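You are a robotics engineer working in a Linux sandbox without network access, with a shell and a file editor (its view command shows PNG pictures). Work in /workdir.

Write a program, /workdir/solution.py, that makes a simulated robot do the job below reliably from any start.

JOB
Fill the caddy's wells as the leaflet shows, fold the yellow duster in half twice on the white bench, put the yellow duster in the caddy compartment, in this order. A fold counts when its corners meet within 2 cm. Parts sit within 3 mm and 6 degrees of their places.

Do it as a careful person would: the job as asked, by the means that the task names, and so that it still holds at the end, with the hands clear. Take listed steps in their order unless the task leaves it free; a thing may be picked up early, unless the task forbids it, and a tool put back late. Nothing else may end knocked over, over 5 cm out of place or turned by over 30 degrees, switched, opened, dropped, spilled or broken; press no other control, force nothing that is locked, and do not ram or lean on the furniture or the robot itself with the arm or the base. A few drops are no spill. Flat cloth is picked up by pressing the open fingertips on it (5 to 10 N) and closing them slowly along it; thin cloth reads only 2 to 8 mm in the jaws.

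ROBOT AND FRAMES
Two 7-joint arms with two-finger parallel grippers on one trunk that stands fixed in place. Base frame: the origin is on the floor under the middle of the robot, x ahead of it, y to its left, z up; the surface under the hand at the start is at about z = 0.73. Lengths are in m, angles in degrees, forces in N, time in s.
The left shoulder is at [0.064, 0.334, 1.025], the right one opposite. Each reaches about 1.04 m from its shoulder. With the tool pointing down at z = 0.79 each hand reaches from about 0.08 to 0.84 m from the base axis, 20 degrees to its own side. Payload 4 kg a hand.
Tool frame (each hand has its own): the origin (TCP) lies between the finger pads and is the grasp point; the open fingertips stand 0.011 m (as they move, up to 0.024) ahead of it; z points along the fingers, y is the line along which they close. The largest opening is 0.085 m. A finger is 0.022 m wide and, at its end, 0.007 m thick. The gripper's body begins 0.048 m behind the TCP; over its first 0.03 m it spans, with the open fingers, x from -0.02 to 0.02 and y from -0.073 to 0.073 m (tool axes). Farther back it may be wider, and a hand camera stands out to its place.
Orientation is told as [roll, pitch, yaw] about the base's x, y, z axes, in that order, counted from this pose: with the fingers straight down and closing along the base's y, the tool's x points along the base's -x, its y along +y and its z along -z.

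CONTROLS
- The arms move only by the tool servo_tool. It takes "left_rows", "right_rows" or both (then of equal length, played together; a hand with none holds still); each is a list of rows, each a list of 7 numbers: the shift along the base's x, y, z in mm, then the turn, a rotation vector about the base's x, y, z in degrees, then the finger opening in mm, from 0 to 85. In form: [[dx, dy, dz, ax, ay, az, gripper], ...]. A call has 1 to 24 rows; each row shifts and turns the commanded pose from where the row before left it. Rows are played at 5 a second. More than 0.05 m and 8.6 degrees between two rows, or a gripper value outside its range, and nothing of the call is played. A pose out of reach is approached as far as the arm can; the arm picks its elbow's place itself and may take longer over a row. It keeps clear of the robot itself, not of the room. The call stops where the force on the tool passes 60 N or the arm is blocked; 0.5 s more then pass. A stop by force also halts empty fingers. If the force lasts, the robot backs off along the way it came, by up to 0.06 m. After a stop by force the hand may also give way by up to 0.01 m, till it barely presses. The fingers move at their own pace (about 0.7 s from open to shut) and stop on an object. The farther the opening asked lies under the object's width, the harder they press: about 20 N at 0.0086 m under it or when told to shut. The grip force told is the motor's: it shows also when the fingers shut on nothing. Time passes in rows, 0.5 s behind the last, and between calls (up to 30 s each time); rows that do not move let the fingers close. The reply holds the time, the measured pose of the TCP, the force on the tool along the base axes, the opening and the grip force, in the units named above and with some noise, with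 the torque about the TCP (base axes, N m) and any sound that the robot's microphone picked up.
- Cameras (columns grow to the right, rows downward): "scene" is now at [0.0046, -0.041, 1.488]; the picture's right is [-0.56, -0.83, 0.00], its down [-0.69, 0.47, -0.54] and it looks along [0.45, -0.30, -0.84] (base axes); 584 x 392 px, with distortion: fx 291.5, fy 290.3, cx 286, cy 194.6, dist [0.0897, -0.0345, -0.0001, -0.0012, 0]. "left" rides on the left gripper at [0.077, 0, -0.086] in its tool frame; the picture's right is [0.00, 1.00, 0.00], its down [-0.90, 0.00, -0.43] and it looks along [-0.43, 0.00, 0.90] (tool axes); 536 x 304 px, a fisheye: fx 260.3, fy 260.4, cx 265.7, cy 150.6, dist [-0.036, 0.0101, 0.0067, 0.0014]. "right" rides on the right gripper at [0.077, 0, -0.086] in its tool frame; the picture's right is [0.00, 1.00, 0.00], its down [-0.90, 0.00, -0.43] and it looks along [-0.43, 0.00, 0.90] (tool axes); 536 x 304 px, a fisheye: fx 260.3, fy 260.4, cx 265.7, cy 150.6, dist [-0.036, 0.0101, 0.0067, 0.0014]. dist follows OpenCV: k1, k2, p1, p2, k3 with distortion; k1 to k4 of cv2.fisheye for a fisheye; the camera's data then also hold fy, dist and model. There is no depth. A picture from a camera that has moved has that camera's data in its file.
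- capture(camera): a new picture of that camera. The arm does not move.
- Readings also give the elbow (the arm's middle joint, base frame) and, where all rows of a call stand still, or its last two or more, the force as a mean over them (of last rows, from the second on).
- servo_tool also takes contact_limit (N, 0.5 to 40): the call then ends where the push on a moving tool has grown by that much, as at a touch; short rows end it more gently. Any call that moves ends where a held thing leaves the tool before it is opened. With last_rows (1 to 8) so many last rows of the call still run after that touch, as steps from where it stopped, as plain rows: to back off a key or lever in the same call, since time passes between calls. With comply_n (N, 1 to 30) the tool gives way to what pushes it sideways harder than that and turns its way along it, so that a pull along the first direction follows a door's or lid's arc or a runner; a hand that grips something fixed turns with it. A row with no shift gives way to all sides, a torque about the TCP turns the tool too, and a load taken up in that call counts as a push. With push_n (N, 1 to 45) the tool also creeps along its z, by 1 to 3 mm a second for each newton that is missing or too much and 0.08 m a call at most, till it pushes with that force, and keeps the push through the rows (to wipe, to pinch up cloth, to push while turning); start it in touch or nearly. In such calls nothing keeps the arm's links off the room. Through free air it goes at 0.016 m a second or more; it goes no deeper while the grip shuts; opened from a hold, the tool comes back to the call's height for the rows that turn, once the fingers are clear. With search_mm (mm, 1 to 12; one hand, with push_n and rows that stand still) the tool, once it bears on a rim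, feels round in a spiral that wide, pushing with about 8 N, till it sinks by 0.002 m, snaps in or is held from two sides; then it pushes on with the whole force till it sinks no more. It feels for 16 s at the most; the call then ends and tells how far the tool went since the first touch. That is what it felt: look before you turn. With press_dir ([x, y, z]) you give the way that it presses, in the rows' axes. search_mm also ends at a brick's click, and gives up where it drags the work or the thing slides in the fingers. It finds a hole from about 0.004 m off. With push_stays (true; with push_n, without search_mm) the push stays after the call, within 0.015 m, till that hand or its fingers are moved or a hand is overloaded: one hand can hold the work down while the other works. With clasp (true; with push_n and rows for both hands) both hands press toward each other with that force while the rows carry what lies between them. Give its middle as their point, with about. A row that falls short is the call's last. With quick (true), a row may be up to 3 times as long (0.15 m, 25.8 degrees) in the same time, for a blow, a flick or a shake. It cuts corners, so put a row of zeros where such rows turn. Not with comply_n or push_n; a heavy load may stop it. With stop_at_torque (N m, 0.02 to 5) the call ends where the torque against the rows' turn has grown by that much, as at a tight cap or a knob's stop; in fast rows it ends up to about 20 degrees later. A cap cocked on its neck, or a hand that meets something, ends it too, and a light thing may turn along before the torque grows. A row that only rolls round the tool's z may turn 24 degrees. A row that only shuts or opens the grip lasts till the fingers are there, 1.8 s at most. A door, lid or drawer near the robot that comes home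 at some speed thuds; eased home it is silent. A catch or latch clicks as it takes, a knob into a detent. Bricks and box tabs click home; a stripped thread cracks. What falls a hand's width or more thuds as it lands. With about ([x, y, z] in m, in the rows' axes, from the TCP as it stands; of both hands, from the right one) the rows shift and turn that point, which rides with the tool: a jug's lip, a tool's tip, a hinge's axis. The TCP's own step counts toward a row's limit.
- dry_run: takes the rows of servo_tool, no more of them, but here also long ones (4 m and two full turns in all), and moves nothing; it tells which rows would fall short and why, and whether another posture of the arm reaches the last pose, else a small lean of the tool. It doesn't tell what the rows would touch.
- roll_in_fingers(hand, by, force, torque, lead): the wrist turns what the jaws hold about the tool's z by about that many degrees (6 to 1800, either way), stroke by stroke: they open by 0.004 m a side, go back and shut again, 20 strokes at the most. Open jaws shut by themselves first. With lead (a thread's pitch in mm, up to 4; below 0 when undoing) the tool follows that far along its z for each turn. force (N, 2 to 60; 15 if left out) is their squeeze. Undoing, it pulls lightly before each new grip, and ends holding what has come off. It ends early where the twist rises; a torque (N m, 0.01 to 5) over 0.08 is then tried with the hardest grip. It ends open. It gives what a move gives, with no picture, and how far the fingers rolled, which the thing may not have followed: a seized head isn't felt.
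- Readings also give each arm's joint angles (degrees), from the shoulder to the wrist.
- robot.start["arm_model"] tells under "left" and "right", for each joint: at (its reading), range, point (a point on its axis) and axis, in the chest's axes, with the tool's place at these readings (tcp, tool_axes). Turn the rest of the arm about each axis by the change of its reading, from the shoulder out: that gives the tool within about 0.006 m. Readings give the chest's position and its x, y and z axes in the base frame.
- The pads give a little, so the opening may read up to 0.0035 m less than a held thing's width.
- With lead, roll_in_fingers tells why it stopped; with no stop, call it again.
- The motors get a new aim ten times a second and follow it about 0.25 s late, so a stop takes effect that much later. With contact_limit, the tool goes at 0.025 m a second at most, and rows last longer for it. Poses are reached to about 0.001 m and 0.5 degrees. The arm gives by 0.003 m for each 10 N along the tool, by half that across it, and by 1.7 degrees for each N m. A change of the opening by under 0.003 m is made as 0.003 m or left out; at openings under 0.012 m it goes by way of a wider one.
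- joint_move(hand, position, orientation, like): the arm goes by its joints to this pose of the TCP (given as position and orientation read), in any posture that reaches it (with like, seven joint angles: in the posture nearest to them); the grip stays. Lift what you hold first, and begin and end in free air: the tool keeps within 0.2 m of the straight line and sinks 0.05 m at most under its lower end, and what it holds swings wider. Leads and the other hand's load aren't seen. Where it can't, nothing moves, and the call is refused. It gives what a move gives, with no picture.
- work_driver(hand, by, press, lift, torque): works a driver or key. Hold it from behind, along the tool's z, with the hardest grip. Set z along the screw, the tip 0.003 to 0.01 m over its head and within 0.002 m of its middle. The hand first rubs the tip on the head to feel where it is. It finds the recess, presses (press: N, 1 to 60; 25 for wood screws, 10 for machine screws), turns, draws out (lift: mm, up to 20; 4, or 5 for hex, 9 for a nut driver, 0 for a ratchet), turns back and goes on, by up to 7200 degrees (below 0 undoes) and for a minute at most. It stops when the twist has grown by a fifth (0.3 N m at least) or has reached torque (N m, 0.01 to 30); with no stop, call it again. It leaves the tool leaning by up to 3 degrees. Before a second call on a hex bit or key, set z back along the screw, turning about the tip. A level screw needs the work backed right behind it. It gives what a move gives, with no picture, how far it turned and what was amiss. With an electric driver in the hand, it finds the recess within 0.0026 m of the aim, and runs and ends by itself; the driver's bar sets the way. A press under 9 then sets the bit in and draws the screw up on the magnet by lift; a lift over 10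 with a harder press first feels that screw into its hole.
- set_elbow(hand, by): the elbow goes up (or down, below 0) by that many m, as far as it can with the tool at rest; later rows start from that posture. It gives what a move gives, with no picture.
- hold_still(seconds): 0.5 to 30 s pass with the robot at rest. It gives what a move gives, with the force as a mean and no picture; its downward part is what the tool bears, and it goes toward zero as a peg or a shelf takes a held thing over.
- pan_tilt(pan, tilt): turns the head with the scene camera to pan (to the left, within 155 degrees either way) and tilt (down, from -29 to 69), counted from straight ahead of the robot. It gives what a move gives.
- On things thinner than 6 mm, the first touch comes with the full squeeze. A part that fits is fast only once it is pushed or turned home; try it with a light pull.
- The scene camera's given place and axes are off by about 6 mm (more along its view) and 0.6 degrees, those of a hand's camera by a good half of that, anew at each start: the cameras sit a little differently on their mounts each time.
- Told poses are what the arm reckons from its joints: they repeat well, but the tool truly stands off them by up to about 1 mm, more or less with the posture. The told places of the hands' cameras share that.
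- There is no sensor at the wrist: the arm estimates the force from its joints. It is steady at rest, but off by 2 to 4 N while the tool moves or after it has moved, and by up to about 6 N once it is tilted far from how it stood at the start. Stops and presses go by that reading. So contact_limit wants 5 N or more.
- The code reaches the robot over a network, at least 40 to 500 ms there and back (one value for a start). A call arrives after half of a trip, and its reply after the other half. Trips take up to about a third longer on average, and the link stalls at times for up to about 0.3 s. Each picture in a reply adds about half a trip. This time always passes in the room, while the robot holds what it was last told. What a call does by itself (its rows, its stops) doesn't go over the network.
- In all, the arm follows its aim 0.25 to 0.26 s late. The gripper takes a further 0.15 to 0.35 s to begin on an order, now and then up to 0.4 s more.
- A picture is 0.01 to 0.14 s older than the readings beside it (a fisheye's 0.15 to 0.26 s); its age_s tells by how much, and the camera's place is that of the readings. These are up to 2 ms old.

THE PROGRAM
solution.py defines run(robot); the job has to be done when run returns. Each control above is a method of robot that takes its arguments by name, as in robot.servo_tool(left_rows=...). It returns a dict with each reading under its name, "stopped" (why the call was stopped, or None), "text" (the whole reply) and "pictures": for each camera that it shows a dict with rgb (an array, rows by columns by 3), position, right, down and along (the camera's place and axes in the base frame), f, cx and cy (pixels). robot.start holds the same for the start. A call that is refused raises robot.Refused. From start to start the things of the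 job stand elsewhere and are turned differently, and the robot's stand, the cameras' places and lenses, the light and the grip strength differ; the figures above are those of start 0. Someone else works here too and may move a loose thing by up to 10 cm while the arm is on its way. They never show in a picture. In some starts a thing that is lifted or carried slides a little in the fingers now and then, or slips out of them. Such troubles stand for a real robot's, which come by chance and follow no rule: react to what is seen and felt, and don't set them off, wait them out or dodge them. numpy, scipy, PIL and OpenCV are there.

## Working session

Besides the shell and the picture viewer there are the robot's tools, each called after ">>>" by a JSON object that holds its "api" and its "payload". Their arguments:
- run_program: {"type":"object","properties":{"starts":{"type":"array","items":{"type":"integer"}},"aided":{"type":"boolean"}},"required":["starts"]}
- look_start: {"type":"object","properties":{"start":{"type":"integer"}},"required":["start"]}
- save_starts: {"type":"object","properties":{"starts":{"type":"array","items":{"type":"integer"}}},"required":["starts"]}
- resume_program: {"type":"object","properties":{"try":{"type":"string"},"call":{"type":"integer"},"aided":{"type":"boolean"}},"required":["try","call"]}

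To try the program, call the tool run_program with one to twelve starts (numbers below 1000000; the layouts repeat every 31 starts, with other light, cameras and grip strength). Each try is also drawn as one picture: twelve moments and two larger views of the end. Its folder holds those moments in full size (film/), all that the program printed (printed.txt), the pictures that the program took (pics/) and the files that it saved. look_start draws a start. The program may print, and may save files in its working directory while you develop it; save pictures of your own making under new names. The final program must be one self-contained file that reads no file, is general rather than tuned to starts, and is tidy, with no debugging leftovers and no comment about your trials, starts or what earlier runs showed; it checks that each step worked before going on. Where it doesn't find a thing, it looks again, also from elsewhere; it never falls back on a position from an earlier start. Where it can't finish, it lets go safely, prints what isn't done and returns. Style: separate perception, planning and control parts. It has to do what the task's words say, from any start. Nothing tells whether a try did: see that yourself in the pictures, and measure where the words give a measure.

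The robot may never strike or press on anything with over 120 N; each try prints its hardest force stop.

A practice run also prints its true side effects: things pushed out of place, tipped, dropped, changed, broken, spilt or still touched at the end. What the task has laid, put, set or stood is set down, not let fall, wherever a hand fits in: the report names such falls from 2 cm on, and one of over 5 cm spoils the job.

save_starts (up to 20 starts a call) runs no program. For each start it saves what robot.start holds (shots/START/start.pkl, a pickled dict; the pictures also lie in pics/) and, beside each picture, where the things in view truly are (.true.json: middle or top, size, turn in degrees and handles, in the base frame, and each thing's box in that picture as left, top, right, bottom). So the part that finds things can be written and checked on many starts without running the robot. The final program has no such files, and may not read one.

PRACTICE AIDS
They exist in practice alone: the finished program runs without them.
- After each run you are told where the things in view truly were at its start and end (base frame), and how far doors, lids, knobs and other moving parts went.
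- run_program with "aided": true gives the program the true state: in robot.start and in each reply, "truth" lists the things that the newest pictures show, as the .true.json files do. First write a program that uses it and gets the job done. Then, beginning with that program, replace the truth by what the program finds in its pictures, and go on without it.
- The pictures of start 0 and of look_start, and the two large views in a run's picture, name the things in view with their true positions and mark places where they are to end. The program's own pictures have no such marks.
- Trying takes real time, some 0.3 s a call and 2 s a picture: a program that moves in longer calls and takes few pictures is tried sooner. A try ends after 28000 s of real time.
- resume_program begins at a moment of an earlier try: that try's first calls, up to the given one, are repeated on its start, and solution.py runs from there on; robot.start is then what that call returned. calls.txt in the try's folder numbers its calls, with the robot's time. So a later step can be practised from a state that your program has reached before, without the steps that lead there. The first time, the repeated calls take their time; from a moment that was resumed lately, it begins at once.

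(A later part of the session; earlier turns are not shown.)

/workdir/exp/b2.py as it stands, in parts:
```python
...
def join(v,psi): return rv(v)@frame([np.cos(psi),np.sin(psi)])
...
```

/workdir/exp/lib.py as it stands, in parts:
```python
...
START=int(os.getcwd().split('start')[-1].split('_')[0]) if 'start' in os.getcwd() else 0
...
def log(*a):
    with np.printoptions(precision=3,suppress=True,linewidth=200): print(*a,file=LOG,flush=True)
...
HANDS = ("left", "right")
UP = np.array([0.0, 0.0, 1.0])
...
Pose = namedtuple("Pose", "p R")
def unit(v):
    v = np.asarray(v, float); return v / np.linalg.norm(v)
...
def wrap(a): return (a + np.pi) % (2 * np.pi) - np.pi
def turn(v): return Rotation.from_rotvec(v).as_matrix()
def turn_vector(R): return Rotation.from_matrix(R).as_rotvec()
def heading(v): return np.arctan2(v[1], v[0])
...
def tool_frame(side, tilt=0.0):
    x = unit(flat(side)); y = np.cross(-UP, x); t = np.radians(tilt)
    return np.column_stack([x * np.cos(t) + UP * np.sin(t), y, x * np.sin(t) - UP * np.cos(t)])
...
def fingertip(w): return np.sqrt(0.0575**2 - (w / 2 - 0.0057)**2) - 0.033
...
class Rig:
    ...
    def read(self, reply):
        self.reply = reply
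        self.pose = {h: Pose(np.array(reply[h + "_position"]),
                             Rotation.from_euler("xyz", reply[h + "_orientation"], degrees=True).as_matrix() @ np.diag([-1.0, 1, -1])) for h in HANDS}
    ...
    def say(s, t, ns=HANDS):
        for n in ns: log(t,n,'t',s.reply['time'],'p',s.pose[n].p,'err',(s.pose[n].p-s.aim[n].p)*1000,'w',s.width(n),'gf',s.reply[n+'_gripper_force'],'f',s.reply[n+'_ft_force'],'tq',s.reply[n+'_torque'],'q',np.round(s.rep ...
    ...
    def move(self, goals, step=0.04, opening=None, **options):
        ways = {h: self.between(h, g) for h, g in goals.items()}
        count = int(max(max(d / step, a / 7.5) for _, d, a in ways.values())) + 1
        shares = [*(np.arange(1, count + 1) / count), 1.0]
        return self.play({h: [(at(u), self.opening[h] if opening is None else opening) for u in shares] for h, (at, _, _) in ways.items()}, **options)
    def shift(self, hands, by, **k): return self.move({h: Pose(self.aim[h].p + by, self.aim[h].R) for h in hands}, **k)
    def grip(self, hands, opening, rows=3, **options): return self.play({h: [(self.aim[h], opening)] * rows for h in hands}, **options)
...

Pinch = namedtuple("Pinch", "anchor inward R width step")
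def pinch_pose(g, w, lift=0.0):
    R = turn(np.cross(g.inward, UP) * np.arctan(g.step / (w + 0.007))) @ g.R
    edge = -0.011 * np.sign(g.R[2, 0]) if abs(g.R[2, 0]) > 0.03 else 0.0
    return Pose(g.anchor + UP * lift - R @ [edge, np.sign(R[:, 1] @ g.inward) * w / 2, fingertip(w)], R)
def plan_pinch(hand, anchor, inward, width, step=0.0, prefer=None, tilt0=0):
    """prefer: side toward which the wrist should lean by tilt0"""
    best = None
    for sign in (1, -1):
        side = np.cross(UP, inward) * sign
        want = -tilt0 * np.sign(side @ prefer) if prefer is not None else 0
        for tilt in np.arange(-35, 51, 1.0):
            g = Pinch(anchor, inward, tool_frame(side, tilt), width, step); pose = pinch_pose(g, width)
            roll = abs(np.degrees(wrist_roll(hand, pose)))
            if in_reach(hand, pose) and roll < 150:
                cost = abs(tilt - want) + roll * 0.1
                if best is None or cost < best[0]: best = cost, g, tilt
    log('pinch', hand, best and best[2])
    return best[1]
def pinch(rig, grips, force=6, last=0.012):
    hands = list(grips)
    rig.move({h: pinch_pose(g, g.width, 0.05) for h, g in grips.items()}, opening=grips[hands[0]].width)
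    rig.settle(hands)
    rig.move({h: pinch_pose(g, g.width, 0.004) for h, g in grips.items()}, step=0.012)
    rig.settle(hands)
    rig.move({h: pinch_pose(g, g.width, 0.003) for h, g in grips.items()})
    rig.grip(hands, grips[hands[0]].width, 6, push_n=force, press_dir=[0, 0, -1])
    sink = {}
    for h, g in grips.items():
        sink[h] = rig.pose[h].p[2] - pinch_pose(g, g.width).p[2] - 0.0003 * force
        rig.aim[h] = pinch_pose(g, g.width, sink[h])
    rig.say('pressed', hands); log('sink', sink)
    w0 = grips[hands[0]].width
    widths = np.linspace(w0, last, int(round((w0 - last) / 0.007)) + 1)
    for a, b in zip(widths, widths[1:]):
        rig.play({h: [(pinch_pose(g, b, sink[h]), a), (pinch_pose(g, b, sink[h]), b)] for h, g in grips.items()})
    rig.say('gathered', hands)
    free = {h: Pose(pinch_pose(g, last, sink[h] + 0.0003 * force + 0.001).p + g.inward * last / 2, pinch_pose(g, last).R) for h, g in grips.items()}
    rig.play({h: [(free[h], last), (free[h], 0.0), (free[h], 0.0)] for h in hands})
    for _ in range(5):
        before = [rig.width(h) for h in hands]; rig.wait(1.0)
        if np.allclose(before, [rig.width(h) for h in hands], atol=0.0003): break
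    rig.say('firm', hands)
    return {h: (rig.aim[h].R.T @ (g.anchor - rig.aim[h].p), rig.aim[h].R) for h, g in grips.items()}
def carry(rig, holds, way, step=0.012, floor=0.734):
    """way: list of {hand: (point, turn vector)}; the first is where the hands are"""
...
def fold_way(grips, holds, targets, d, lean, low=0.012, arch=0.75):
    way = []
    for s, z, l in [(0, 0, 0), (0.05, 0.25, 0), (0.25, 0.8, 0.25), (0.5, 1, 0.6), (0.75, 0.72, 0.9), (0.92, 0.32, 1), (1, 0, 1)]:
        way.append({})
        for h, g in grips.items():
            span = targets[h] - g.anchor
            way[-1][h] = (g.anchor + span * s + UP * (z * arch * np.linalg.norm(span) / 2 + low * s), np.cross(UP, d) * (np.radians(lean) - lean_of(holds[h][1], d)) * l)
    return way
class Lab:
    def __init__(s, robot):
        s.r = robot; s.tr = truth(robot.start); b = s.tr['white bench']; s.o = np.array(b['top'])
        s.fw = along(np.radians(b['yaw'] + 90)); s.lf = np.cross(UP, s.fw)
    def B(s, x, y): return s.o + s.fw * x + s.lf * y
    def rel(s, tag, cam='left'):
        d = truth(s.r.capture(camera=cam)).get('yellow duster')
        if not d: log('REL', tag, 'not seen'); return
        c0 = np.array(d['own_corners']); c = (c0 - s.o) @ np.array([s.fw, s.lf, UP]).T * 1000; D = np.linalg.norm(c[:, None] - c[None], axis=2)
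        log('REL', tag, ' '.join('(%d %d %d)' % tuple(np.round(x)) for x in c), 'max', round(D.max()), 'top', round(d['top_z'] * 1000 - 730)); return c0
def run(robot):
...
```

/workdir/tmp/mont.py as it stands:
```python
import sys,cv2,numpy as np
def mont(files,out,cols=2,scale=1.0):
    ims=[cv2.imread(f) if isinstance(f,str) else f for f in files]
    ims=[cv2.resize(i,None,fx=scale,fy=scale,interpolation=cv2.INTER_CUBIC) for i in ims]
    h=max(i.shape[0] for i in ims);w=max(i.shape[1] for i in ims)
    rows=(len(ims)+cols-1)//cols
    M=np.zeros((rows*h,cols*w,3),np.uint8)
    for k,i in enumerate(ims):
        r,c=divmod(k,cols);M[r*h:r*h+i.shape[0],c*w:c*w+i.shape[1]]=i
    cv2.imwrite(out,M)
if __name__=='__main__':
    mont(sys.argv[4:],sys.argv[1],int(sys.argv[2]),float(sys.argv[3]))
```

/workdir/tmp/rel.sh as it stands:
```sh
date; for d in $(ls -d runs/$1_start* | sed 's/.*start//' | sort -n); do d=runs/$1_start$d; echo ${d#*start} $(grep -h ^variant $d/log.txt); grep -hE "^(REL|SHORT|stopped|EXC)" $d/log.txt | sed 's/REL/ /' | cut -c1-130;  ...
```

>>> {"api": "run_program", "payload": {"starts": [8,39,70,101,132,163], "aided": true}}

```text
start 8: the program ran to its end; ended at 84 s after 57 calls; force stops 0; side effects: none; picture: runs/014_start8/film.png
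truly, at the start (base frame, m): wooden caddy middle [0.442, 0.046, 0.752], turned -43.0 degrees; green wax pot middle [0.493, 0.245, 0.761], turned 19.0 degrees; orange polish bottle middle [0.665, 0.098, 0.777], turned -71.0 degrees; blue polish bottle middle [0.572, 0.162, 0.777], turned 158.0 degrees; white swab tube middle [0.482, 0.335, 0.764], turned 97.0 degrees; red buffing brush middle [0.431, 0.304, 0.766], turned -33.0 degrees; yellow duster middle [0.684, -0.133, 0.73], its own corners [[0.501, -0.131, 0.731], [0.674, -0.31, 0.731], [0.857, -0.137, 0.731], [0.684, 0.041, 0.731]], 100% lying open; white bench top [0.653, 0.049, 0.73], turned -45.0 degrees; caddy compartment top [0.424, 0.027, 0.745], turned -43.0 degrees; polishing project board middle [0.471, 0.077, 0.734], turned -43.0 degrees; polishing kit leaflet middle [0.766, 0.204, 0.863], turned -45.0 degrees
truly, at the end (base frame, m): wooden caddy middle [0.434, 0.069, 0.752], turned -50.0 degrees; green wax pot middle [0.498, 0.254, 0.761], turned 17.0 degrees; orange polish bottle middle [0.663, 0.099, 0.777], turned -74.0 degrees; white swab tube middle [0.482, 0.335, 0.764], turned 97.0 degrees; red buffing brush middle [0.431, 0.304, 0.766], turned -33.0 degrees; yellow duster middle [0.603, -0.205, 0.732], its own corners [[0.522, -0.11, 0.745], [0.688, -0.289, 0.736], [0.732, -0.252, 0.731], [0.558, -0.075, 0.731]], 52% lying open; white bench top [0.653, 0.049, 0.73], turned -45.0 degrees; caddy compartment top [0.414, 0.052, 0.745], turned -50.0 degrees; polishing project board middle [0.468, 0.087, 0.734], turned -46.0 degrees; polishing kit leaflet middle [0.766, 0.204, 0.863], turned -45.0 degrees

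start 39: the program ran to its end; ended at 86 s after 55 calls; force stops 0; side effects: none; picture: runs/014_start39/film.png
truly, at the start (base frame, m): wooden caddy middle [0.442, 0.046, 0.752], turned -43.0 degrees; green wax pot middle [0.493, 0.245, 0.761], turned 19.0 degrees; orange polish bottle middle [0.665, 0.098, 0.777], turned -71.0 degrees; blue polish bottle middle [0.572, 0.162, 0.777], turned 158.0 degrees; white swab tube middle [0.482, 0.335, 0.764], turned 97.0 degrees; red buffing brush middle [0.431, 0.304, 0.766], turned -33.0 degrees; yellow duster middle [0.684, -0.133, 0.73], its own corners [[0.501, -0.131, 0.731], [0.674, -0.31, 0.731], [0.857, -0.137, 0.731], [0.684, 0.041, 0.731]], 100% lying open; white bench top [0.653, 0.049, 0.73], turned -45.0 degrees; caddy compartment top [0.424, 0.027, 0.745], turned -43.0 degrees; polishing kit leaflet middle [0.766, 0.204, 0.863], turned -45.0 degrees; polishing project board middle [0.471, 0.077, 0.734], turned -43.0 degrees; door lever middle [0.503, 0.66, 1.021], turned to -0.0 degrees (shut 0.0, open 40.0)
truly, at the end (base frame, m): wooden caddy middle [0.442, 0.046, 0.752], turned -43.0 degrees; green wax pot middle [0.493, 0.245, 0.761], turned 19.0 degrees; orange polish bottle middle [0.665, 0.098, 0.777], turned -71.0 degrees; blue polish bottle middle [0.572, 0.162, 0.777], turned 158.0 degrees; white swab tube middle [0.482, 0.335, 0.764], turned 97.0 degrees; red buffing brush middle [0.431, 0.304, 0.766], turned -33.0 degrees; yellow duster middle [0.62, -0.225, 0.739], its own corners [[0.502, -0.262, 0.72], [0.596, -0.226, 0.75], [0.662, -0.29, 0.731], [0.654, -0.096, 0.731]], 49% lying open; caddy compartment top [0.424, 0.027, 0.745], turned -43.0 degrees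; polishing project board middle [0.471, 0.077, 0.734], turned -43.0 degrees; polishing kit leaflet middle [0.766, 0.204, 0.863], turned -45.0 degrees
truly, parts that move: door lever turns from 0 (shut) to 40 (open) degrees: -0 at the start, -0 to -0 on the way, -0 at the end

start 70: the program ran to its end; ended at 95 s after 57 calls; force stops 0; side effects: none; picture: runs/014_start70/film.png
truly, at the start (base frame, m): wooden caddy middle [0.442, 0.046, 0.752], turned -43.0 degrees; green wax pot middle [0.493, 0.245, 0.761], turned 19.0 degrees; orange polish bottle middle [0.665, 0.098, 0.777], turned -71.0 degrees; blue polish bottle middle [0.572, 0.162, 0.777], turned 158.0 degrees; white swab tube middle [0.482, 0.335, 0.764], turned 97.0 degrees; red buffing brush middle [0.431, 0.304, 0.766], turned -33.0 degrees; yellow duster middle [0.684, -0.133, 0.73], its own corners [[0.501, -0.131, 0.731], [0.674, -0.31, 0.731], [0.857, -0.137, 0.731], [0.684, 0.041, 0.731]], 100% lying open; white bench top [0.653, 0.049, 0.73], turned -45.0 degrees; caddy compartment top [0.424, 0.027, 0.745], turned -43.0 degrees; polishing kit leaflet middle [0.766, 0.204, 0.863], turned -45.0 degrees; polishing project board middle [0.471, 0.077, 0.734], turned -43.0 degrees; door lever middle [0.503, 0.66, 1.021], turned to -0.0 degrees (shut 0.0, open 40.0)
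truly, at the end (base frame, m): wooden caddy middle [0.434, 0.061, 0.752], turned -48.0 degrees; green wax pot middle [0.494, 0.248, 0.761], turned 18.0 degrees; orange polish bottle middle [0.663, 0.098, 0.777], turned -72.0 degrees; blue polish bottle middle [0.571, 0.164, 0.777], turned 157.0 degrees; white swab tube middle [0.482, 0.335, 0.764], turned 97.0 degrees; red buffing brush middle [0.431, 0.304, 0.766], turned -33.0 degrees; yellow duster middle [0.634, -0.18, 0.734], its own corners [[0.566, -0.084, 0.735], [0.697, -0.256, 0.732], [0.736, -0.251, 0.731], [0.562, -0.074, 0.731]], 47% lying open; white bench top [0.653, 0.049, 0.73], turned -45.0 degrees; caddy compartment top [0.415, 0.044, 0.745], turned -48.0 degrees; polishing project board middle [0.469, 0.081, 0.734], turned -44.0 degrees; polishing kit leaflet middle [0.766, 0.204, 0.863], turned -45.0 degrees
truly, parts that move: door lever turns from 0 (shut) to 40 (open) degrees: -0 at the start, -0 to -0 on the way, -0 at the end

start 101: the program ran to its end; ended at 33 s after 18 calls; force stops 0; side effects: none; picture: runs/014_start101/film.png
truly, at the start (base frame, m): wooden caddy middle [0.442, 0.046, 0.752], turned -43.0 degrees; green wax pot middle [0.493, 0.245, 0.761], turned 19.0 degrees; orange polish bottle middle [0.665, 0.098, 0.777], turned -71.0 degrees; blue polish bottle middle [0.572, 0.162, 0.777], turned 158.0 degrees; white swab tube middle [0.482, 0.335, 0.764], turned 97.0 degrees; red buffing brush middle [0.431, 0.304, 0.766], turned -33.0 degrees; yellow duster middle [0.684, -0.133, 0.73], its own corners [[0.501, -0.131, 0.731], [0.674, -0.31, 0.731], [0.857, -0.137, 0.731], [0.684, 0.041, 0.731]], 100% lying open; white bench top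 [0.653, 0.049, 0.73], turned -45.0 degrees; caddy compartment top [0.424, 0.027, 0.745], turned -43.0 degrees; polishing project board middle [0.471, 0.077, 0.734], turned -43.0 degrees; polishing kit leaflet middle [0.766, 0.204, 0.863], turned -45.0 degrees; door lever middle [0.503, 0.66, 1.021], turned to -0.0 degrees (shut 0.0, open 40.0)
truly, at the end (base frame, m): wooden caddy middle [0.442, 0.046, 0.752], turned -43.0 degrees; green wax pot middle [0.493, 0.245, 0.761], turned 19.0 degrees; orange polish bottle middle [0.665, 0.098, 0.777], turned -71.0 degrees; blue polish bottle middle [0.572, 0.162, 0.777], turned 158.0 degrees; yellow duster middle [0.684, -0.132, 0.731], its own corners [[0.512, -0.124, 0.731], [0.673, -0.305, 0.731], [0.856, -0.136, 0.731], [0.68, 0.04, 0.731]], 100% lying open; white bench top [0.653, 0.049, 0.73], turned -45.0 degrees; caddy compartment top [0.424, 0.027, 0.745], turned -43.0 degrees; polishing project board middle [0.471, 0.077, 0.734], turned -43.0 degrees; polishing kit leaflet middle [0.766, 0.204, 0.863], turned -45.0 degrees; primer can middle [1.021, -0.007, 0.809], turned -60.0 degrees
truly, parts that move: door lever turns from 0 (shut) to 40 (open) degrees: -0 at the start, -0 to -0 on the way, -0 at the end

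start 132: the program ran to its end; ended at 89 s after 55 calls; force stops 0; side effects: none; picture: runs/014_start132/film.png
truly, at the start (base frame, m): wooden caddy middle [0.442, 0.046, 0.752], turned -43.0 degrees; green wax pot middle [0.493, 0.245, 0.761], turned 19.0 degrees; orange polish bottle middle [0.665, 0.098, 0.777], turned -71.0 degrees; blue polish bottle middle [0.572, 0.162, 0.777], turned 158.0 degrees; white swab tube middle [0.482, 0.335, 0.764], turned 97.0 degrees; red buffing brush middle [0.431, 0.304, 0.766], turned -33.0 degrees; yellow duster middle [0.684, -0.133, 0.73], its own corners [[0.501, -0.131, 0.731], [0.674, -0.31, 0.731], [0.857, -0.137, 0.731], [0.684, 0.041, 0.731]], 100% lying open; white bench top [0.653, 0.049, 0.73], turned -45.0 degrees; caddy compartment top [0.424, 0.027, 0.745], turned -43.0 degrees; polishing project board middle [0.471, 0.077, 0.734], turned -43.0 degrees; polishing kit leaflet middle [0.766, 0.204, 0.863], turned -45.0 degrees; door lever middle [0.502, 0.66, 1.021], turned to -0.0 degrees (shut 0.0, open 40.0)
truly, at the end (base frame, m): wooden caddy middle [0.442, 0.046, 0.752], turned -43.0 degrees; green wax pot middle [0.493, 0.245, 0.761], turned 19.0 degrees; orange polish bottle middle [0.665, 0.098, 0.777], turned -71.0 degrees; blue polish bottle middle [0.572, 0.162, 0.777], turned 158.0 degrees; white swab tube middle [0.482, 0.335, 0.764], turned 97.0 degrees; red buffing brush middle [0.431, 0.304, 0.766], turned -33.0 degrees; yellow duster middle [0.674, -0.285, 0.727], its own corners [[0.58, -0.307, 0.651], [0.71, -0.338, 0.732], [0.834, -0.24, 0.731], [0.607, -0.138, 0.731]], 77% lying open; white bench top [0.653, 0.049, 0.73], turned -45.0 degrees;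 caddy compartment top [0.424, 0.027, 0.745], turned -43.0 degrees; polishing project board middle [0.471, 0.077, 0.734], turned -43.0 degrees; polishing kit leaflet middle [0.766, 0.204, 0.863], turned -45.0 degrees
truly, parts that move: door lever turns from 0 (shut) to 40 (open) degrees: -0 at the start, -0 to -0 on the way, -0 at the end

start 163: the program ran to its end; ended at 89 s after 54 calls; force stops 0; side effects: none; picture: runs/014_start163/film.png
truly, at the start (base frame, m): wooden caddy middle [0.442, 0.046, 0.752], turned -43.0 degrees; green wax pot middle [0.493, 0.245, 0.761], turned 19.0 degrees; orange polish bottle middle [0.665, 0.098, 0.777], turned -71.0 degrees; blue polish bottle middle [0.572, 0.162, 0.777], turned 158.0 degrees; white swab tube middle [0.482, 0.335, 0.764], turned 97.0 degrees; red buffing brush middle [0.431, 0.304, 0.766], turned -33.0 degrees; yellow duster middle [0.684, -0.133, 0.73], its own corners [[0.501, -0.131, 0.731], [0.674, -0.31, 0.731], [0.857, -0.137, 0.731], [0.684, 0.041, 0.731]], 100% lying open; white bench top [0.653, 0.049, 0.73], turned -45.0 degrees; caddy compartment top [0.424, 0.027, 0.745], turned -43.0 degrees; polishing kit leaflet middle [0.766, 0.204, 0.863], turned -45.0 degrees; polishing project board middle [0.471, 0.077, 0.734], turned -43.0 degrees; door lever middle [0.503, 0.66, 1.021], turned to -0.0 degrees (shut 0.0, open 40.0)
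truly, at the end (base frame, m): wooden caddy middle [0.442, 0.046, 0.752], turned -43.0 degrees; green wax pot middle [0.493, 0.245, 0.761], turned 19.0 degrees; orange polish bottle middle [0.665, 0.098, 0.777], turned -71.0 degrees; white swab tube middle [0.482, 0.335, 0.764], turned 97.0 degrees; red buffing brush middle [0.431, 0.304, 0.766], turned -33.0 degrees; yellow duster middle [0.662, -0.259, 0.732], its own corners [[0.534, -0.252, 0.687], [0.599, -0.251, 0.748], [0.835, -0.287, 0.739], [0.666, -0.108, 0.731]], 68% lying open; white bench top [0.653, 0.049, 0.73], turned -45.0 degrees; polishing project board middle [0.471, 0.077, 0.734], turned -43.0 degrees; polishing kit leaflet middle [0.766, 0.204, 0.863], turned -45.0 degrees
truly, parts that move: door lever turns from 0 (shut) to 40 (open) degrees: -0 at the start, -0 to -0 on the way, -0 at the end
```

```bash
cd /workdir; bash tmp/rel.sh 014
```

```text
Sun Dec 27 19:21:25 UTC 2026
8 variant 0 0.04 0 tube0
  pinched (-198 -23 0) (-204 -269 1) (14 -272 1) (8 -23 1) max 327 top 16
  dragged (-344 -16 25) (-352 -266 25) (-153 -268 1) (-153 -19 1) max 318 top 53
  down (-214 -18 2) (-216 -267 5) (-158 -268 1) (-157 -20 1) max 257 top 25
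  open (-218 -21 4) (-216 -265 6) (-156 -268 1) (-157 -20 1) max 254 top 20
  brushed (-204 -21 15) (-214 -264 6) (-156 -268 1) (-155 -22 1) max 253 top 17
  fold1 (-204 -21 15) (-214 -264 6) (-156 -268 1) (-155 -22 1) max 253 top 17
  pinched2 (-204 -21 15) (-214 -264 6) (-156 -268 1) (-155 -22 1) max 253 top 17
  lift2 (-205 -21 15) (-214 -264 6) (-156 -268 1) (-155 -22 1) max 252 top 17
  down2 (-205 -21 15) (-214 -264 6) (-156 -268 1) (-155 -22 1) max 252 top 17
SHORT right t 81.6 p [ 0.458 -0.152  0.771] err [ 3.841 -6.017  5.715] w 0.0224 gf 0.0 f [4.7, -10.8, 18.0] tq [1.1, 0.57, -0.04] 
stopped fell short
SHORT right t 84.2 p [ 0.454 -0.146  0.845] err [-3.5  6.3 -7. ] w 0.0248 gf 0.2 f [1.4, -0.7, -0.9] tq [0.11, 0.1, -0.35] q [ 79 
stopped fell short
  fold2 (-205 -20 15) (-214 -264 6) (-157 -269 1) (-155 -21 1) max 254 top 17
firml 2.0/27  firmr 2.0/27  upl 2.0/27  upr 2.0/27  firmr 0.0/20  upr 0.0/20  
39 variant 45 0.04 0 mid0
  pinched (-202 -54 0) (-209 -244 0) (11 -279 1) (13 -30 1) max 310 top 15
  dragged (-319 -33 -9) (-358 -236 24) (-175 -339 1) (-91 -105 1) max 338 top 53
  down (-317 -127 -1) (-221 -312 2) (-146 -348 1) (-107 -103 1) max 279 top 28
  open (-317 -128 -1) (-223 -313 2) (-146 -348 1) (-106 -102 1) max 279 top 24
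  brushed (-317 -128 -1) (-221 -314 2) (-146 -348 1) (-106 -102 1) max 279 top 24
  fold1 (-317 -128 -1) (-221 -314 2) (-146 -348 1) (-106 -102 1) max 279 top 24
  pinched2 (-328 -130 -11) (-226 -282 18) (-171 -342 1) (-105 -105 1) max 264 top 38
  lift2 (-330 -129 -11) (-231 -252 53) (-195 -322 1) (-104 -104 1) max 237 top 83
  down2 (-330 -130 -12) (-242 -163 25) (-223 -247 1) (-105 -102 1) max 227 top 48
  fold2 (-327 -113 -10) (-235 -154 20) (-233 -246 1) (-102 -103 1) max 225 top 37
firml 0.0/12  firmr 1.7/36  upl 0.0/11  upr 1.7/37  firmr 2.6/7  upr 2.6/6  
70 variant 90 0.04 0 tube90
  pinched (-237 -57 0) (-238 -233 0) (6 -276 1) (9 -28 1) max 327 top 15
  dragged (-390 -59 23) (-391 -221 25) (-156 -271 1) (-153 -23 1) max 316 top 54
  down (-181 -59 2) (-180 -232 2) (-153 -271 1) (-152 -22 1) max 249 top 27
  open (-185 -40 3) (-179 -233 3) (-153 -271 1) (-152 -22 1) max 249 top 30
  brushed (-156 -33 5) (-185 -247 2) (-153 -271 1) (-152 -22 1) max 249 top 16
  fold1 (-156 -33 5) (-185 -247 2) (-153 -271 1) (-152 -22 1) max 249 top 16
SHORT right t 71.6 p [ 0.617 -0.314  0.754] err [-8.308 -7.865  1.948] w 0.0359 gf 20.2 f [-18.8, -10.2, 9.4] tq [0.38, -0.04, -0.
stopped fell short
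SHORT right t 74.5 p [ 0.617 -0.314  0.754] err [-10.777  -9.816   1.361] w 0.0355 gf 39.7 f [-34.6, -23.2, 18.3] tq [0.69, 0.0, -
stopped fell short
stopped stopped in row 2 (right hand): the arm was blocked (hand on something outside); the commanded pose is now the measured o
stopped stopped in row 1 (right hand): the held thing left the tool; the commanded pose is now the measured one
stopped stopped in row 3 (right hand): the held thing left the tool; the commanded pose is now the measured one
  pinched2 (-156 -33 5) (-185 -247 2) (-153 -271 1) (-152 -22 1) max 249 top 16
  lift2 (-156 -33 5) (-185 -247 2) (-153 -271 1) (-152 -22 1) max 249 top 16
  down2 (-156 -33 5) (-185 -247 2) (-153 -271 1) (-152 -22 1) max 249 top 16
  fold2 (-156 -33 5) (-185 -247 2) (-153 -271 1) (-151 -23 1) max 248 top 16
firml 2.1/16  firmr 2.1/40  upl 2.1/16  upr 2.1/40  firmr 0.0/33  upr 0.0/33  
101 variant 0 0.03 0 mid0e
  pinched (-212 -21 0) (-223 -268 1) (13 -274 1) (13 -25 1) max 339 top 14
stopped stopped in row 3 (left hand): the held thing left the tool; the commanded pose is now the measured one
  dragged (-222 -23 1) (-236 -264 1) (13 -274 1) (13 -25 1) max 345 top 10
EXC t) for h, t in part.items()}, **options)) |               ~~~~~~~~~~~~~~~~~~~~~^^^^^^^^^^^^^^^^^^^^^^^^^^^^^^^^^^^^^^^^^^^^^^^
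firml 0.5/0  firmr 0.0/0  
132 variant 45 0.03 0 tube0
  pinched (-208 -48 0) (-215 -249 0) (11 -279 1) (14 -30 1) max 318 top 12
  dragged (-326 -42 -17) (-366 -243 23) (-180 -346 1) (-100 -111 1) max 338 top 50
  down (-339 -214 -58) (-220 -325 11) (-74 -333 1) (-159 -100 1) max 297 top 27
  open (-315 -203 -74) (-231 -325 4) (-74 -333 1) (-159 -100 1) max 283 top 27
  brushed (-315 -203 -75) (-231 -325 4) (-74 -333 1) (-159 -100 1) max 284 top 27
  fold1 (-315 -203 -75) (-231 -325 4) (-74 -333 1) (-159 -100 1) max 284 top 27
  pinched2 (-306 -206 -76) (-230 -310 2) (-76 -333 1) (-164 -100 1) max 274 top 21
  lift2 (-300 -204 -77) (-231 -313 2) (-76 -333 1) (-164 -100 1) max 270 top 24
  down2 (-301 -204 -77) (-231 -313 2) (-76 -333 1) (-164 -100 1) max 271 top 24
  fold2 (-303 -200 -79) (-233 -314 2) (-76 -332 1) (-165 -100 1) max 275 top 22
firml 0.0/24  firmr 1.4/31  upl 0.0/25  upr 1.4/30  firmr 0.0/24  upr 0.0/24  
163 variant 20 0.036 0 third0
  pinched (-215 -28 1) (-203 -260 0) (13 -276 1) (15 -28 1) max 337 top 13
  dragged (-288 -36 1) (-356 -255 34) (-178 -359 1) (-69 -136 1) max 341 top 51
  down (-313 -157 -37) (-238 -348 11) (-88 -370 1) (-103 -122 1) max 311 top 27
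  open (-307 -151 -42) (-247 -352 13) (-88 -370 1) (-103 -122 1) max 312 top 22
  brushed (-307 -151 -42) (-239 -354 12) (-88 -370 1) (-103 -122 1) max 312 top 22
  fold1 (-307 -151 -42) (-239 -354 12) (-88 -370 1) (-103 -122 1) max 312 top 22
  pinched2 (-305 -151 -43) (-235 -332 15) (-93 -372 1) (-105 -123 1) max 309 top 19
  lift2 (-303 -151 -43) (-240 -291 62) (-93 -372 1) (-105 -123 1) max 308 top 62
  down2 (-294 -148 -43) (-255 -188 29) (-94 -367 11) (-105 -123 1) max 301 top 29
  fold2 (-297 -129 -43) (-250 -174 18) (-109 -366 9) (-102 -120 1) max 307 top 23
firml 0.0/30  firmr 2.1/13  upl 0.0/30  upr 2.1/14  firmr 1.6/2  upr 1.6/2  
```

```bash
cd /workdir; ls runs/014_start8/pics | grep png | head -20; python3 tmp/mont.py tmp/m.png 3 1 $(ls runs/014_start8/pics/*.png | sed -n '4,15p')
```

```text
000_left.png
000_right.png
000_scene.png
019_right.png
020_left.png
023_right.png
025_right.png
026_left.png
029_right.png
030_left.png
032_right.png
034_right.png
035_left.png
057_right.png
059_right.png
062_right.png
063_scene.png
070_right.png
```

View /workdir/tmp/m.png

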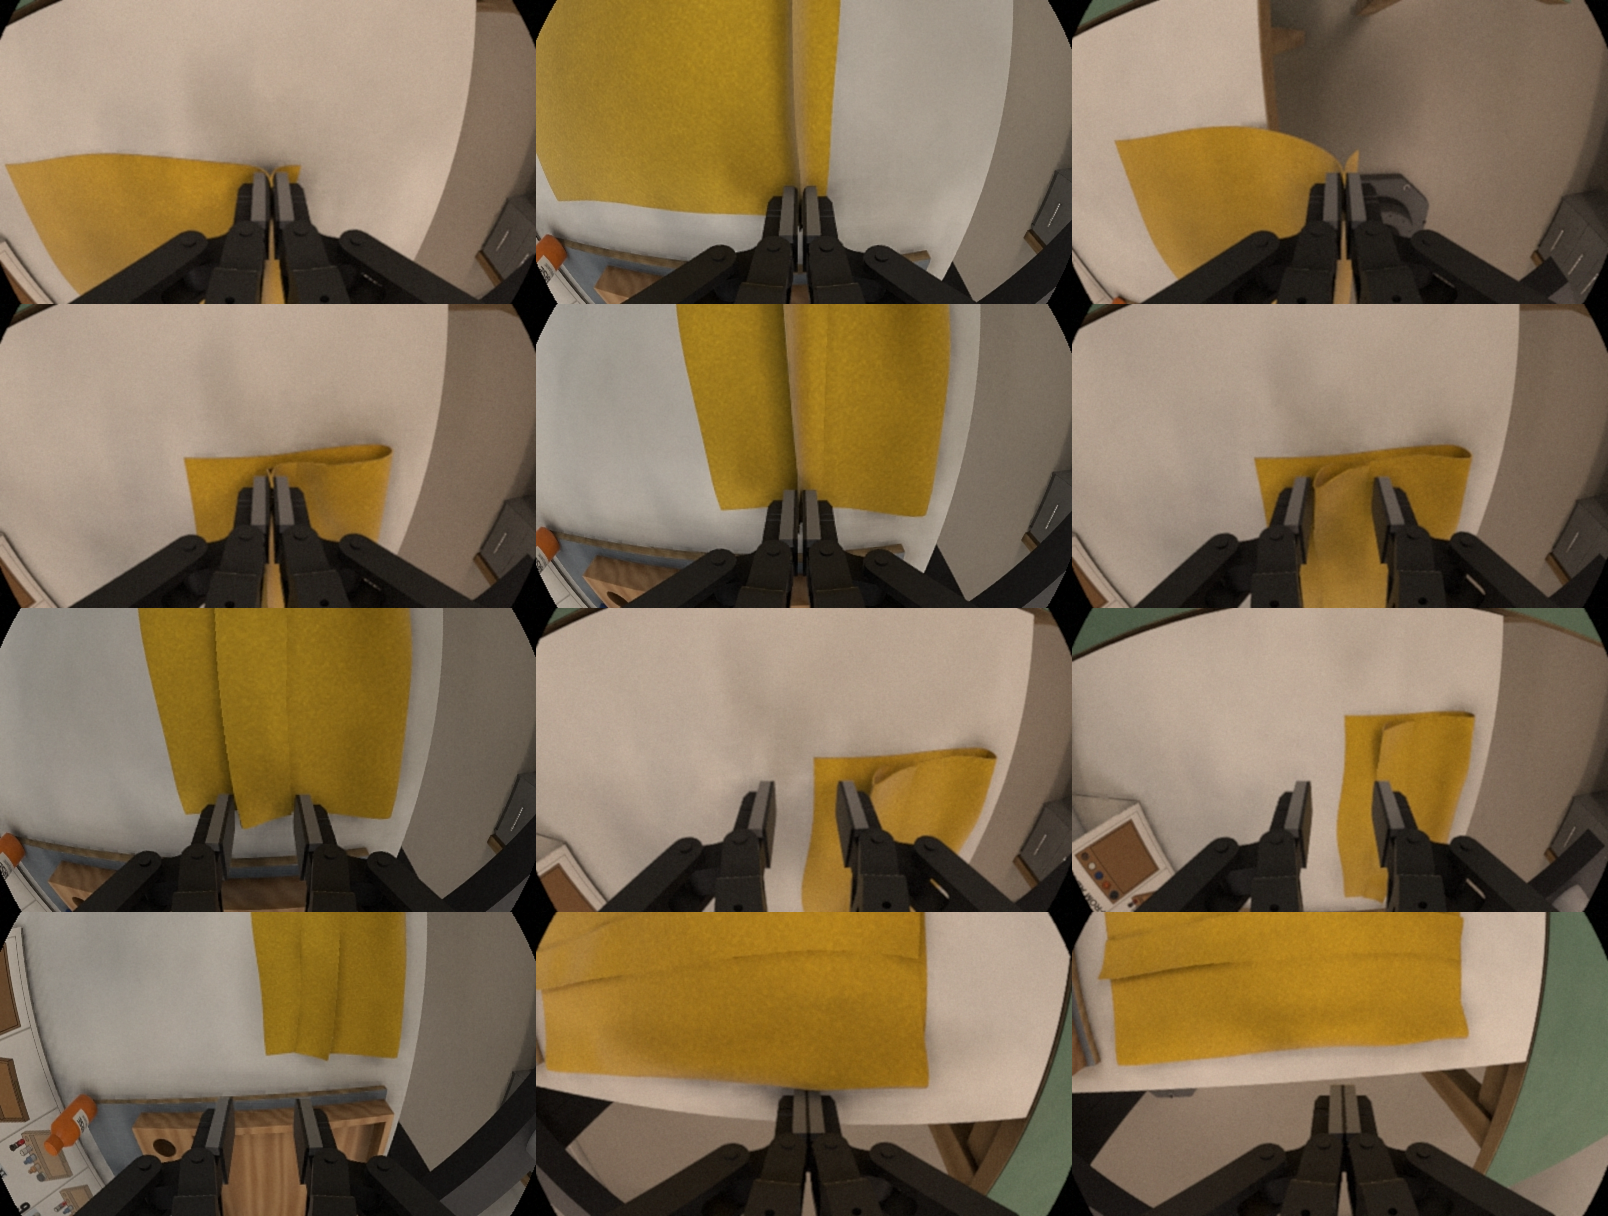

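```bash
cd /workdir; cat exp/e9.py; sed -n '/^class Ridge/,$p' exp/b2.py | head -130
```

```text
def run(robot):
  try: run2(robot)
  except Exception as x: log('EXC',repr(x))
def run2(robot):
    T=Two(robot); tr=truth(robot.start); b=tr['white bench']; a=np.radians(b['yaw']+90)
    fw=np.array([np.cos(a),np.sin(a),0]); lf=np.cross(Z,fw); B=lambda x,y:np.array(b['top'])+fw*x+lf*y
    def rel(tag,cam='left'):
        c0=T.cloth(tag,cam); c=(c0-np.array(b['top']))@np.array([fw,lf,Z]).T*1000; D=np.linalg.norm(c[:,None]-c[None],axis=2)
        log('REL',tag,' '.join('(%d %d %d)'%tuple(np.round(x)) for x in c),'max',round(D.max())); return c0
    c=np.array(tr['yellow duster']['own_corners'])
    i=START//31
    w,F=42,6; ins=0.012
    two,G,F2,bias,lean=[(1,0.035,10,0,45),(1,0.035,10,1.5,0),(1,0.045,15,0.5,30),(0,0.035,10,0,45),(0,0.045,10,1.5,0),(0,0.028,15,0.5,30)][i%6]
    log('variant',two,G,F2,bias,lean)
    pl,pr=(c[0]+c[3])/2,(c[1]+c[2])/2; e=unit(pr-pl)
    Rs={'left':frame(e,15),'right':frame(e,10)}
    pts={'left':pl+e*ins,'right':pr-e*ins}
    T.go({n:(np.r_[pts[n][:2],0.93],Rs[n]) for n in SH})
    T.pinch3(pts,Rs,w,F,wend=12)
    turn=wrap(np.arctan2(-fw[1],-fw[0])-np.arctan2(e[1],e[0]))
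    H=Ridge(T); H.via(dict(z=0.02,step=0.004),dict(z=0.13)); H.via(dict(xy=B(-0.14,-0.23),a=turn))
    H.via(dict(xy=B(-0.14,-0.15),z=0.085),dict(xy=B(-0.14,-0.03),z=0.004,lean=lf*0.26))
    T.grip(25,3); T.by(Z*0.1,step=0.02); c=rel('fold1','scene')
    near,far=(c[1]+c[2])/2,(c[0]+c[3])/2; d=unit(near-far); e=np.cross(Z,d)*np.sign(np.cross(Z,d)@-lf); Ln=np.linalg.norm(near-far)
    if two:
        pts={'left':far-e*0.107,'right':far-e*0.012}; Rs={'left':frame(e,22),'right':frame(e,-8)}
        T.go({n:(np.r_[(pts[n]+e*(0.03 if n=='right' else -0.03))[:2],0.87],Rs[n]) for n in SH})
    else:
        pts={'left':far-e*0.052}; Rs={'left':frame(e,0)}
        T.go({'left':(np.r_[pts['left'][:2],0.87],Rs['left']),'right':(np.r_[(far+near)[:2]/2+e[:2]*0.10,0.86],frame(e,-20))})
    E=Edge(T,pts,Rs,d,G,0.0017,F2,bias=bias); rel('pinched'); robot.capture(camera='right')
    m=E.m.copy(); R=Ln/2-G
    E.via(dict(xy=m+d*0.015,z=0.03,step=0.005)); T.say('up',pts); rel('lift');robot.capture(camera='right')
    E.via(dict(xy=m+d*R*0.5,z=R*0.65),dict(xy=m+d*R,z=R*0.8,lean=lean/2),dict(xy=m+d*R*1.5,z=R*0.55,lean=lean)); c=rel('over')
    near2=(c[1]+c[2])/2; end=m+d*2*R+(near2-near)
    E.via(dict(xy=end,z=0.012+lean*0.0002,step=0.008)); rel('down'); robot.capture(camera='right')
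    T.grip(20,4,pts); rel('open')
    T.by(d*0.05,pts,step=0.008); T.by(Z*0.08,pts,step=0.02); rel('end')
class Ridge:
    def __init__(s,T,spread=0.002):
        s.T=T; s.R0={n:T.cR[n].copy() for n in SH}; s.k0={n:T.cp[n]+s.R0[n][:,2]*0.02 for n in SH}; s.m=(s.k0['left']+s.k0['right'])/2
        s.st=np.array([s.m[0],s.m[1],0,0,0,0,0.]); s.sp=spread
    def at(s,v):
        x,y,z,a,lx,ly,sp=v; T=rv(Z*a); out={}
        for n in SH:
            k=np.array([x,y,s.m[2]+z])+T@(s.k0[n]-s.m+unit(s.k0[n]-s.m)*sp); R=rv(np.cross(Z,[lx,ly,0]))@T@s.R0[n]
            d=SH[n]-k; d[2]=0; ax=np.cross(Z,unit(d))
            for e in np.arange(0,50,0.5):
                Q=rv(ax*np.radians(e))@R
                if reach(n,k-Q[:,2]*0.02,Q)<0.715: break
            out[n]=(k-Q[:,2]*0.02,Q)
        return out
    def via(s,*W,step=0.012):
        L=[]
        for w in W:
            v=s.st.copy()
            if 'xy' in w: v[:2]=w['xy'][:2]
            if 'z' in w: v[2]=w['z']
            if 'a' in w: v[3]=w['a']
            if 'lean' in w: v[4:6]=w['lean'][:2]
            v[6]=w.get('sp',s.sp); d=v-s.st
            k=int(max(np.linalg.norm(d[:3])/w.get('step',step),np.degrees(np.linalg.norm(d[3:6]))/4,0))+1
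            L+=[s.at(s.st+d*t) for t in np.arange(1,k+1)/k]; s.st=v
        return s.T.path({n:[l[n] for l in L] for n in SH})
class Edge:
    """edge pinch: the inner fingertip pins the cloth, the outer one pushes the edge"""
    def __init__(s,T,pts,Rs,d,G,t,F,gap=0.012,z=0.730,bias=0.0,wend=14):
        s.T=T; s.ns=ns=list(pts); s.d=d; w0=G+gap; s.R0=Rs; ax=np.cross(d,Z)
        def pose(n,w,P):
            R=rv(ax*(np.arctan(t/(w+0.007))+np.radians(bias)))@Rs[n]; sg=np.sign(R[:,1]@d)
            low=np.array([0.011*np.sign(-Rs[n][2,0]) if abs(Rs[n][2,0])>0.03 else 0,sg*w/2,tip(w)])
            return P-R@low,R
        P={n:np.r_[(pts[n]+d*G)[:2],z+t] for n in ns}
        T.go({n:pose(n,w0,P[n]+Z*0.04) for n in ns},g=w0*1000); T.grip(w0*1000,2,ns)
        T.go({n:pose(n,w0,P[n]+Z*0.004) for n in ns},step=0.012); T.grip(w0*1000,2,ns)
        T.grip(w0*1000,6,ns,push_n=F,press_dir=[0,0,-1]); T.say('pressed',ns)
        for n in ns: P[n][2]+=T.p[n][2]-pose(n,w0,P[n])[0][2]-SINK*F
        ws=np.linspace(w0,wend/1000,int(round((w0*1000-wend)/6))+1)[1:]; rows={n:[] for n in ns}
        for n in ns:
            p,R=T.cp[n],T.cR[n]
            for w in ws:
                q,Q=pose(n,w,P[n]); r=np.r_[(q-p)*1000,Rot.from_matrix(Q@R.T).as_rotvec(degrees=True)]; p,R=q,Q
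                rows[n]+=[[*(r*0),w*1000],[*r,w*1000]]
            up=0.0003*F+0.0005
            rows[n]+=[[0,0,0,0,0,0,wend],[0,0,up*1000,0,0,0,wend]]+[[*(d*wend/2),0,0,0,0]]+[[0,0,0,0,0,0,0]]*3; T.g[n]=0
            T.cp[n],T.cR[n]=p+Z*up+d*wend/2000,R
        T.send(rows); T.firm(ns)
        s.k={n:np.r_[P[n][:2],z] for n in ns}
        s.loc={n:T.cR[n].T@(s.k[n]-T.cp[n]) for n in ns}; s.Q={n:T.cR[n].copy() for n in ns}
        s.st=np.zeros(5); s.m=np.mean([s.k[n] for n in ns],0)
    def at(s,v):
        A=rv(Z*v[3]); out={}
        for n in s.ns:
            k=s.m+v[:3]+A@(s.k[n]-s.m); R=A@rv(np.cross(Z,s.d)*v[4])@s.Q[n]
            dd=SH[n]-k; dd[2]=0; ax=np.cross(Z,unit(dd))
            for e in np.arange(0,50,0.5):
                Q=rv(ax*np.radians(e))@R
                if reach(n,k-Q@s.loc[n],Q)<0.715: break
            out[n]=(k-Q@s.loc[n],Q)
        return out
    def via(s,*W,step=0.012):
        L=[]
        for w in W:
            v=s.st.copy()
            if 'xy' in w: v[:2]=w['xy'][:2]-s.m[:2]
            if 'z' in w: v[2]=w['z']
            if 'a' in w: v[3]=w['a']
            if 'lean' in w: v[4]=np.radians(w['lean'])
            d=v-s.st
            k=int(max(np.linalg.norm(d[:3])/w.get('step',step),np.degrees(np.linalg.norm(d[3:]))/5,0))+1
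            L+=[s.at(s.st+d*t) for t in np.arange(1,k+1)/k]; s.st=v
        return s.T.path({n:[l[n] for l in L] for n in s.ns})
SINK=0.0
```

```bash
cd /workdir; grep -n "def pinch3" -A28 exp/b2.py; cat exp/e8.py | sed -n 10,24p
```

```text
127:    def pinch3(s,pts,Rs,w,force=7,z=0.731,per=2,wend=18,raise_=0.003):
128-        goal={}; ns=list(pts)
129-        for n in pts:
130-            R=Rs[n]; low=np.array([0.011*np.sign(-R[2,0]) if abs(R[2,0])>0.03 else 0,0,tip(w/1000)])
131-            goal[n]=np.array([pts[n][0],pts[n][1],z])-R@low
132-        s.go({n:(goal[n]+Z*0.04,Rs[n]) for n in pts},g=w); s.grip(w,2,ns)
133-        s.go({n:(goal[n]+Z*0.003,Rs[n]) for n in pts},step=0.012); s.grip(w,2,ns)
134-        if force:
135-            s.grip(w,6,ns,push_n=force,press_dir=[0,0,-1]); s.say('pressed',pts)
136-        ws=np.linspace(w,wend,int(round((w-wend)/7))+1)[1:]; rows={n:[] for n in ns}; pw=w
137-        for x in ws:
138-            for n in ns:
139-                d=-s.R[n][:,2]*(tip(x/1000)-tip(pw/1000))*1000/per
140-                rows[n]+=[[d[0],d[1],d[2],0,0,0,x]]*per
141-            pw=x
142-        for n in ns:
143-            rows[n]+=[[0,0,0,0,0,0,wend]]*2+[[0,0,raise_*500 if force else 0,0,0,0,wend]]*2+[[0,0,0,0,0,0,0]]*4; s.g[n]=0
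144-            s.cp[n]=s.cp[n]+np.sum(rows[n],0)[:3]/1000
145-        s.send(rows); s.firm(ns)
146-    def firm(s,ns=SH):
147-        """waits until the fingers have stopped"""
148-        for i in range(6):
149-            w0={n:s.o[n+'_gripper_width'] for n in ns}; s.upd(s.r.hold_still(seconds=1.0))
150-            if all(abs(s.o[n+'_gripper_width']-w0[n])<0.0003 for n in ns): break
151-        s.say('firm',ns)
152-class Ridge:
153-    def __init__(s,T,spread=0.002):
154-        s.T=T; s.R0={n:T.cR[n].copy() for n in SH}; s.k0={n:T.cp[n]+s.R0[n][:,2]*0.02 for n in SH}; s.m=(s.k0['left']+s.k0['right'])/2
155-        s.st=np.array([s.m[0],s.m[1],0,0,0,0,0.]); s.sp=spread
    c=np.array(tr['yellow duster']['own_corners'])
    i=START//31
    w,F=46,7; ins=0.012
    w2,lift,tl,F2,ir=[(46,0.03,0,0,25),(46,0.05,0,0,25),(46,0.04,15,0,20),(76,0.03,0,0,25),(46,0.03,0,4,18),(76,0.03,15,0,20)][i%6]; il=14
    log('variant',w2,lift,tl,F2,ir)
    pl,pr=(c[0]+c[3])/2,(c[1]+c[2])/2; e=unit(pr-pl)
    Rs={'left':frame(e,15),'right':frame(e,10)}
    pts={'left':pl+e*ins,'right':pr-e*ins}
    T.go({n:(np.r_[pts[n][:2],0.93],Rs[n]) for n in SH})
    T.pinch3(pts,Rs,w,F)
    turn=wrap(np.arctan2(-fw[1],-fw[0])-np.arctan2(e[1],e[0]))
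    G=Ridge(T); G.via(dict(z=0.02,step=0.004),dict(z=0.13)); G.via(dict(xy=B(-0.13,-0.25),a=turn))
    G.via(dict(xy=B(-0.13,-0.17),z=0.085),dict(xy=B(-0.13,-0.05),z=0.004,lean=lf*0.26))
    T.grip(25,3); T.by(Z*0.1,step=0.02); c=T.cloth('fold1'); rel('fold1',c)
    hem=c.mean(0); u=unit((c[0]+c[3])-(c[1]+c[2])); e=np.cross(u,Z)
```

```bash
cd /workdir; python3 - <<'E'
s=open('exp/lib.py').read()
s=s.replace('Pinch = namedtuple("Pinch", "anchor inward R width step")','Pinch = namedtuple("Pinch", "anchor inward R width step pin")')
s=s.replace('np.sign(R[:, 1] @ g.inward) * w / 2, fingertip(w)]','g.pin * np.sign(R[:, 1] @ g.inward) * w / 2, fingertip(w)]')
s=s.replace('def plan_pinch(hand, anchor, inward, width, step=0.0, prefer=None, tilt0=0):','def plan_pinch(hand, anchor, inward, width, step=0.0, prefer=None, tilt0=0, pin=1):')
s=s.replace('tool_frame(side, tilt), width, step); pose','tool_frame(side, tilt), width, step, pin); pose')
s=s.replace('+ g.inward * last / 2,','+ g.pin * g.inward * last / 2,')
s=s.replace('class Lab:','''def ridge_way(grips, steps):
    """steps: (middle point, height, turn about the vertical, lean vector)"""
    m = np.mean([g.anchor for g in grips.values()], axis=0); way = []
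    for xy, z, a, lean in steps:
        xy = m if xy is None else xy
        way.append({h: (np.r_[xy[:2], m[2] + z] + turn(UP * a) @ (g.anchor - m + unit(g.anchor - m) * (0.002 if z > 0 else 0)),
                        turn_vector(turn(np.cross(UP, lean)) @ turn(UP * a))) for h, g in grips.items()})
    return way
def fold_one(T, L, c, w=0.044, F=6, off=0.0):
    pl, pr = (c[0] + c[3]) / 2, (c[1] + c[2]) / 2; e = unit(pr - pl); d = np.cross(UP, e); Z = np.zeros(3)
    grips = {'left': Pinch(pl + e * 0.014 + d * off, d, tool_frame(e, 15), w, 0, 0), 'right': Pinch(pr - e * 0.014 + d * off, d, tool_frame(e, 10), w, 0, 0)}
    T.move({h: pinch_pose(g, w, 0.17) for h, g in grips.items()})
    H = pinch(T, grips, F); c1 = L.rel('pinched', 'right', False)
    log('REL flanks', *['%.0f' % (abs((c1[k] - grips[h].anchor) @ d) * 1000) for h, k in (('left', 0), ('left', 3), ('right', 1), ('right', 2))])
    a = wrap(heading(-L.fw) - heading(e))
    carry(T, H, ridge_way(grips, [(None, 0, 0, Z), (None, 0.02, 0, Z)]), step=0.004)
    carry(T, H, ridge_way(grips, [(None, 0.02, 0, Z), (None, 0.13, 0, Z), (L.B(-0.14, -0.25), 0.13, a, Z), (L.B(-0.14, -0.17), 0.085, a, Z), (L.B(-0.14, -0.05), 0.004, a, L.lf * 0.26)]))
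    T.grip(HANDS, 0.025); T.shift(HANDS, UP * 0.1, step=0.02)
    return L.rel('fold1', 'right')
class Lab:''')
s=s.replace("def rel(s, tag, cam='left'):","def rel(s, tag, cam='left', show=True):").replace("        log('REL', tag, ' '.join(","        log('REL' if show else 'rel', tag, ' '.join(")
open('exp/lib.py','w').write(s)
E
cat > exp/e12.py <<'E'
def mirror(p, c, d): return p - 2 * d * ((p - c) @ d)
def run2(robot):
    T=Rig(robot); L=Lab(robot); c=np.array(L.tr['yellow duster']['own_corners']); c[:,2]=0.731
    i=START//31
    kind,G,ins,lean=[('end',0.045,0.018,45),('end',0.045,0.035,45),('end',0.035,0.018,45),('side',0.045,0.018,45),('end',0.04,0.062,45),('diag',0.055,0,45)][i%6]
    log('variant',kind,G,ins,lean)
    c=fold_one(T,L,c)
    T.move({'right':Pose(L.B(-0.3,-0.3)+UP*0.25,T.aim['right'].R)})
    h='left'; far,near=(c[0]+c[3])/2,(c[1]+c[2])/2; far[2]=near[2]=0.732; d=unit(near-far); e=np.cross(UP,d); e*=np.sign(e@L.lf)
    K=far+e*0.119
    if kind=='end': g=plan_pinch(h,K-e*ins+d*G,d,G+0.012,0.002)
    if kind=='side': g=plan_pinch(h,K-e*G+d*ins,-e,G+0.012,0.002,prefer=-d,tilt0=15)
    if kind=='diag': v=unit(d-e); g=plan_pinch(h,K+v*G,v,G+0.010,0.002)
    grips={h:g}; tg={h:mirror(g.anchor,(far+near)/2,d)}
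    T.move({h:pinch_pose(g,g.width,0.10)})
    H=pinch(T,grips,8); L.rel('pinched2',h)
    way=fold_way(grips,H,tg,d,lean)
    carry(T,H,way[:3]); L.rel('lift2',h); robot.capture(camera='right'); carry(T,H,way[2:]); T.say('up',[h]); L.rel('down2',h); robot.capture(camera='right')
    T.grip([h],0.025)
    T.shift([h],d*0.05+UP*0.003,step=0.008); T.shift([h],UP*0.08,step=0.02); c=L.rel('fold2',h); robot.capture(camera='right')
E
cat exp/lib.py exp/e12.py > solution.py; python3 -c "import ast;ast.parse(open('solution.py').read())"
```

```text
(no output)
```

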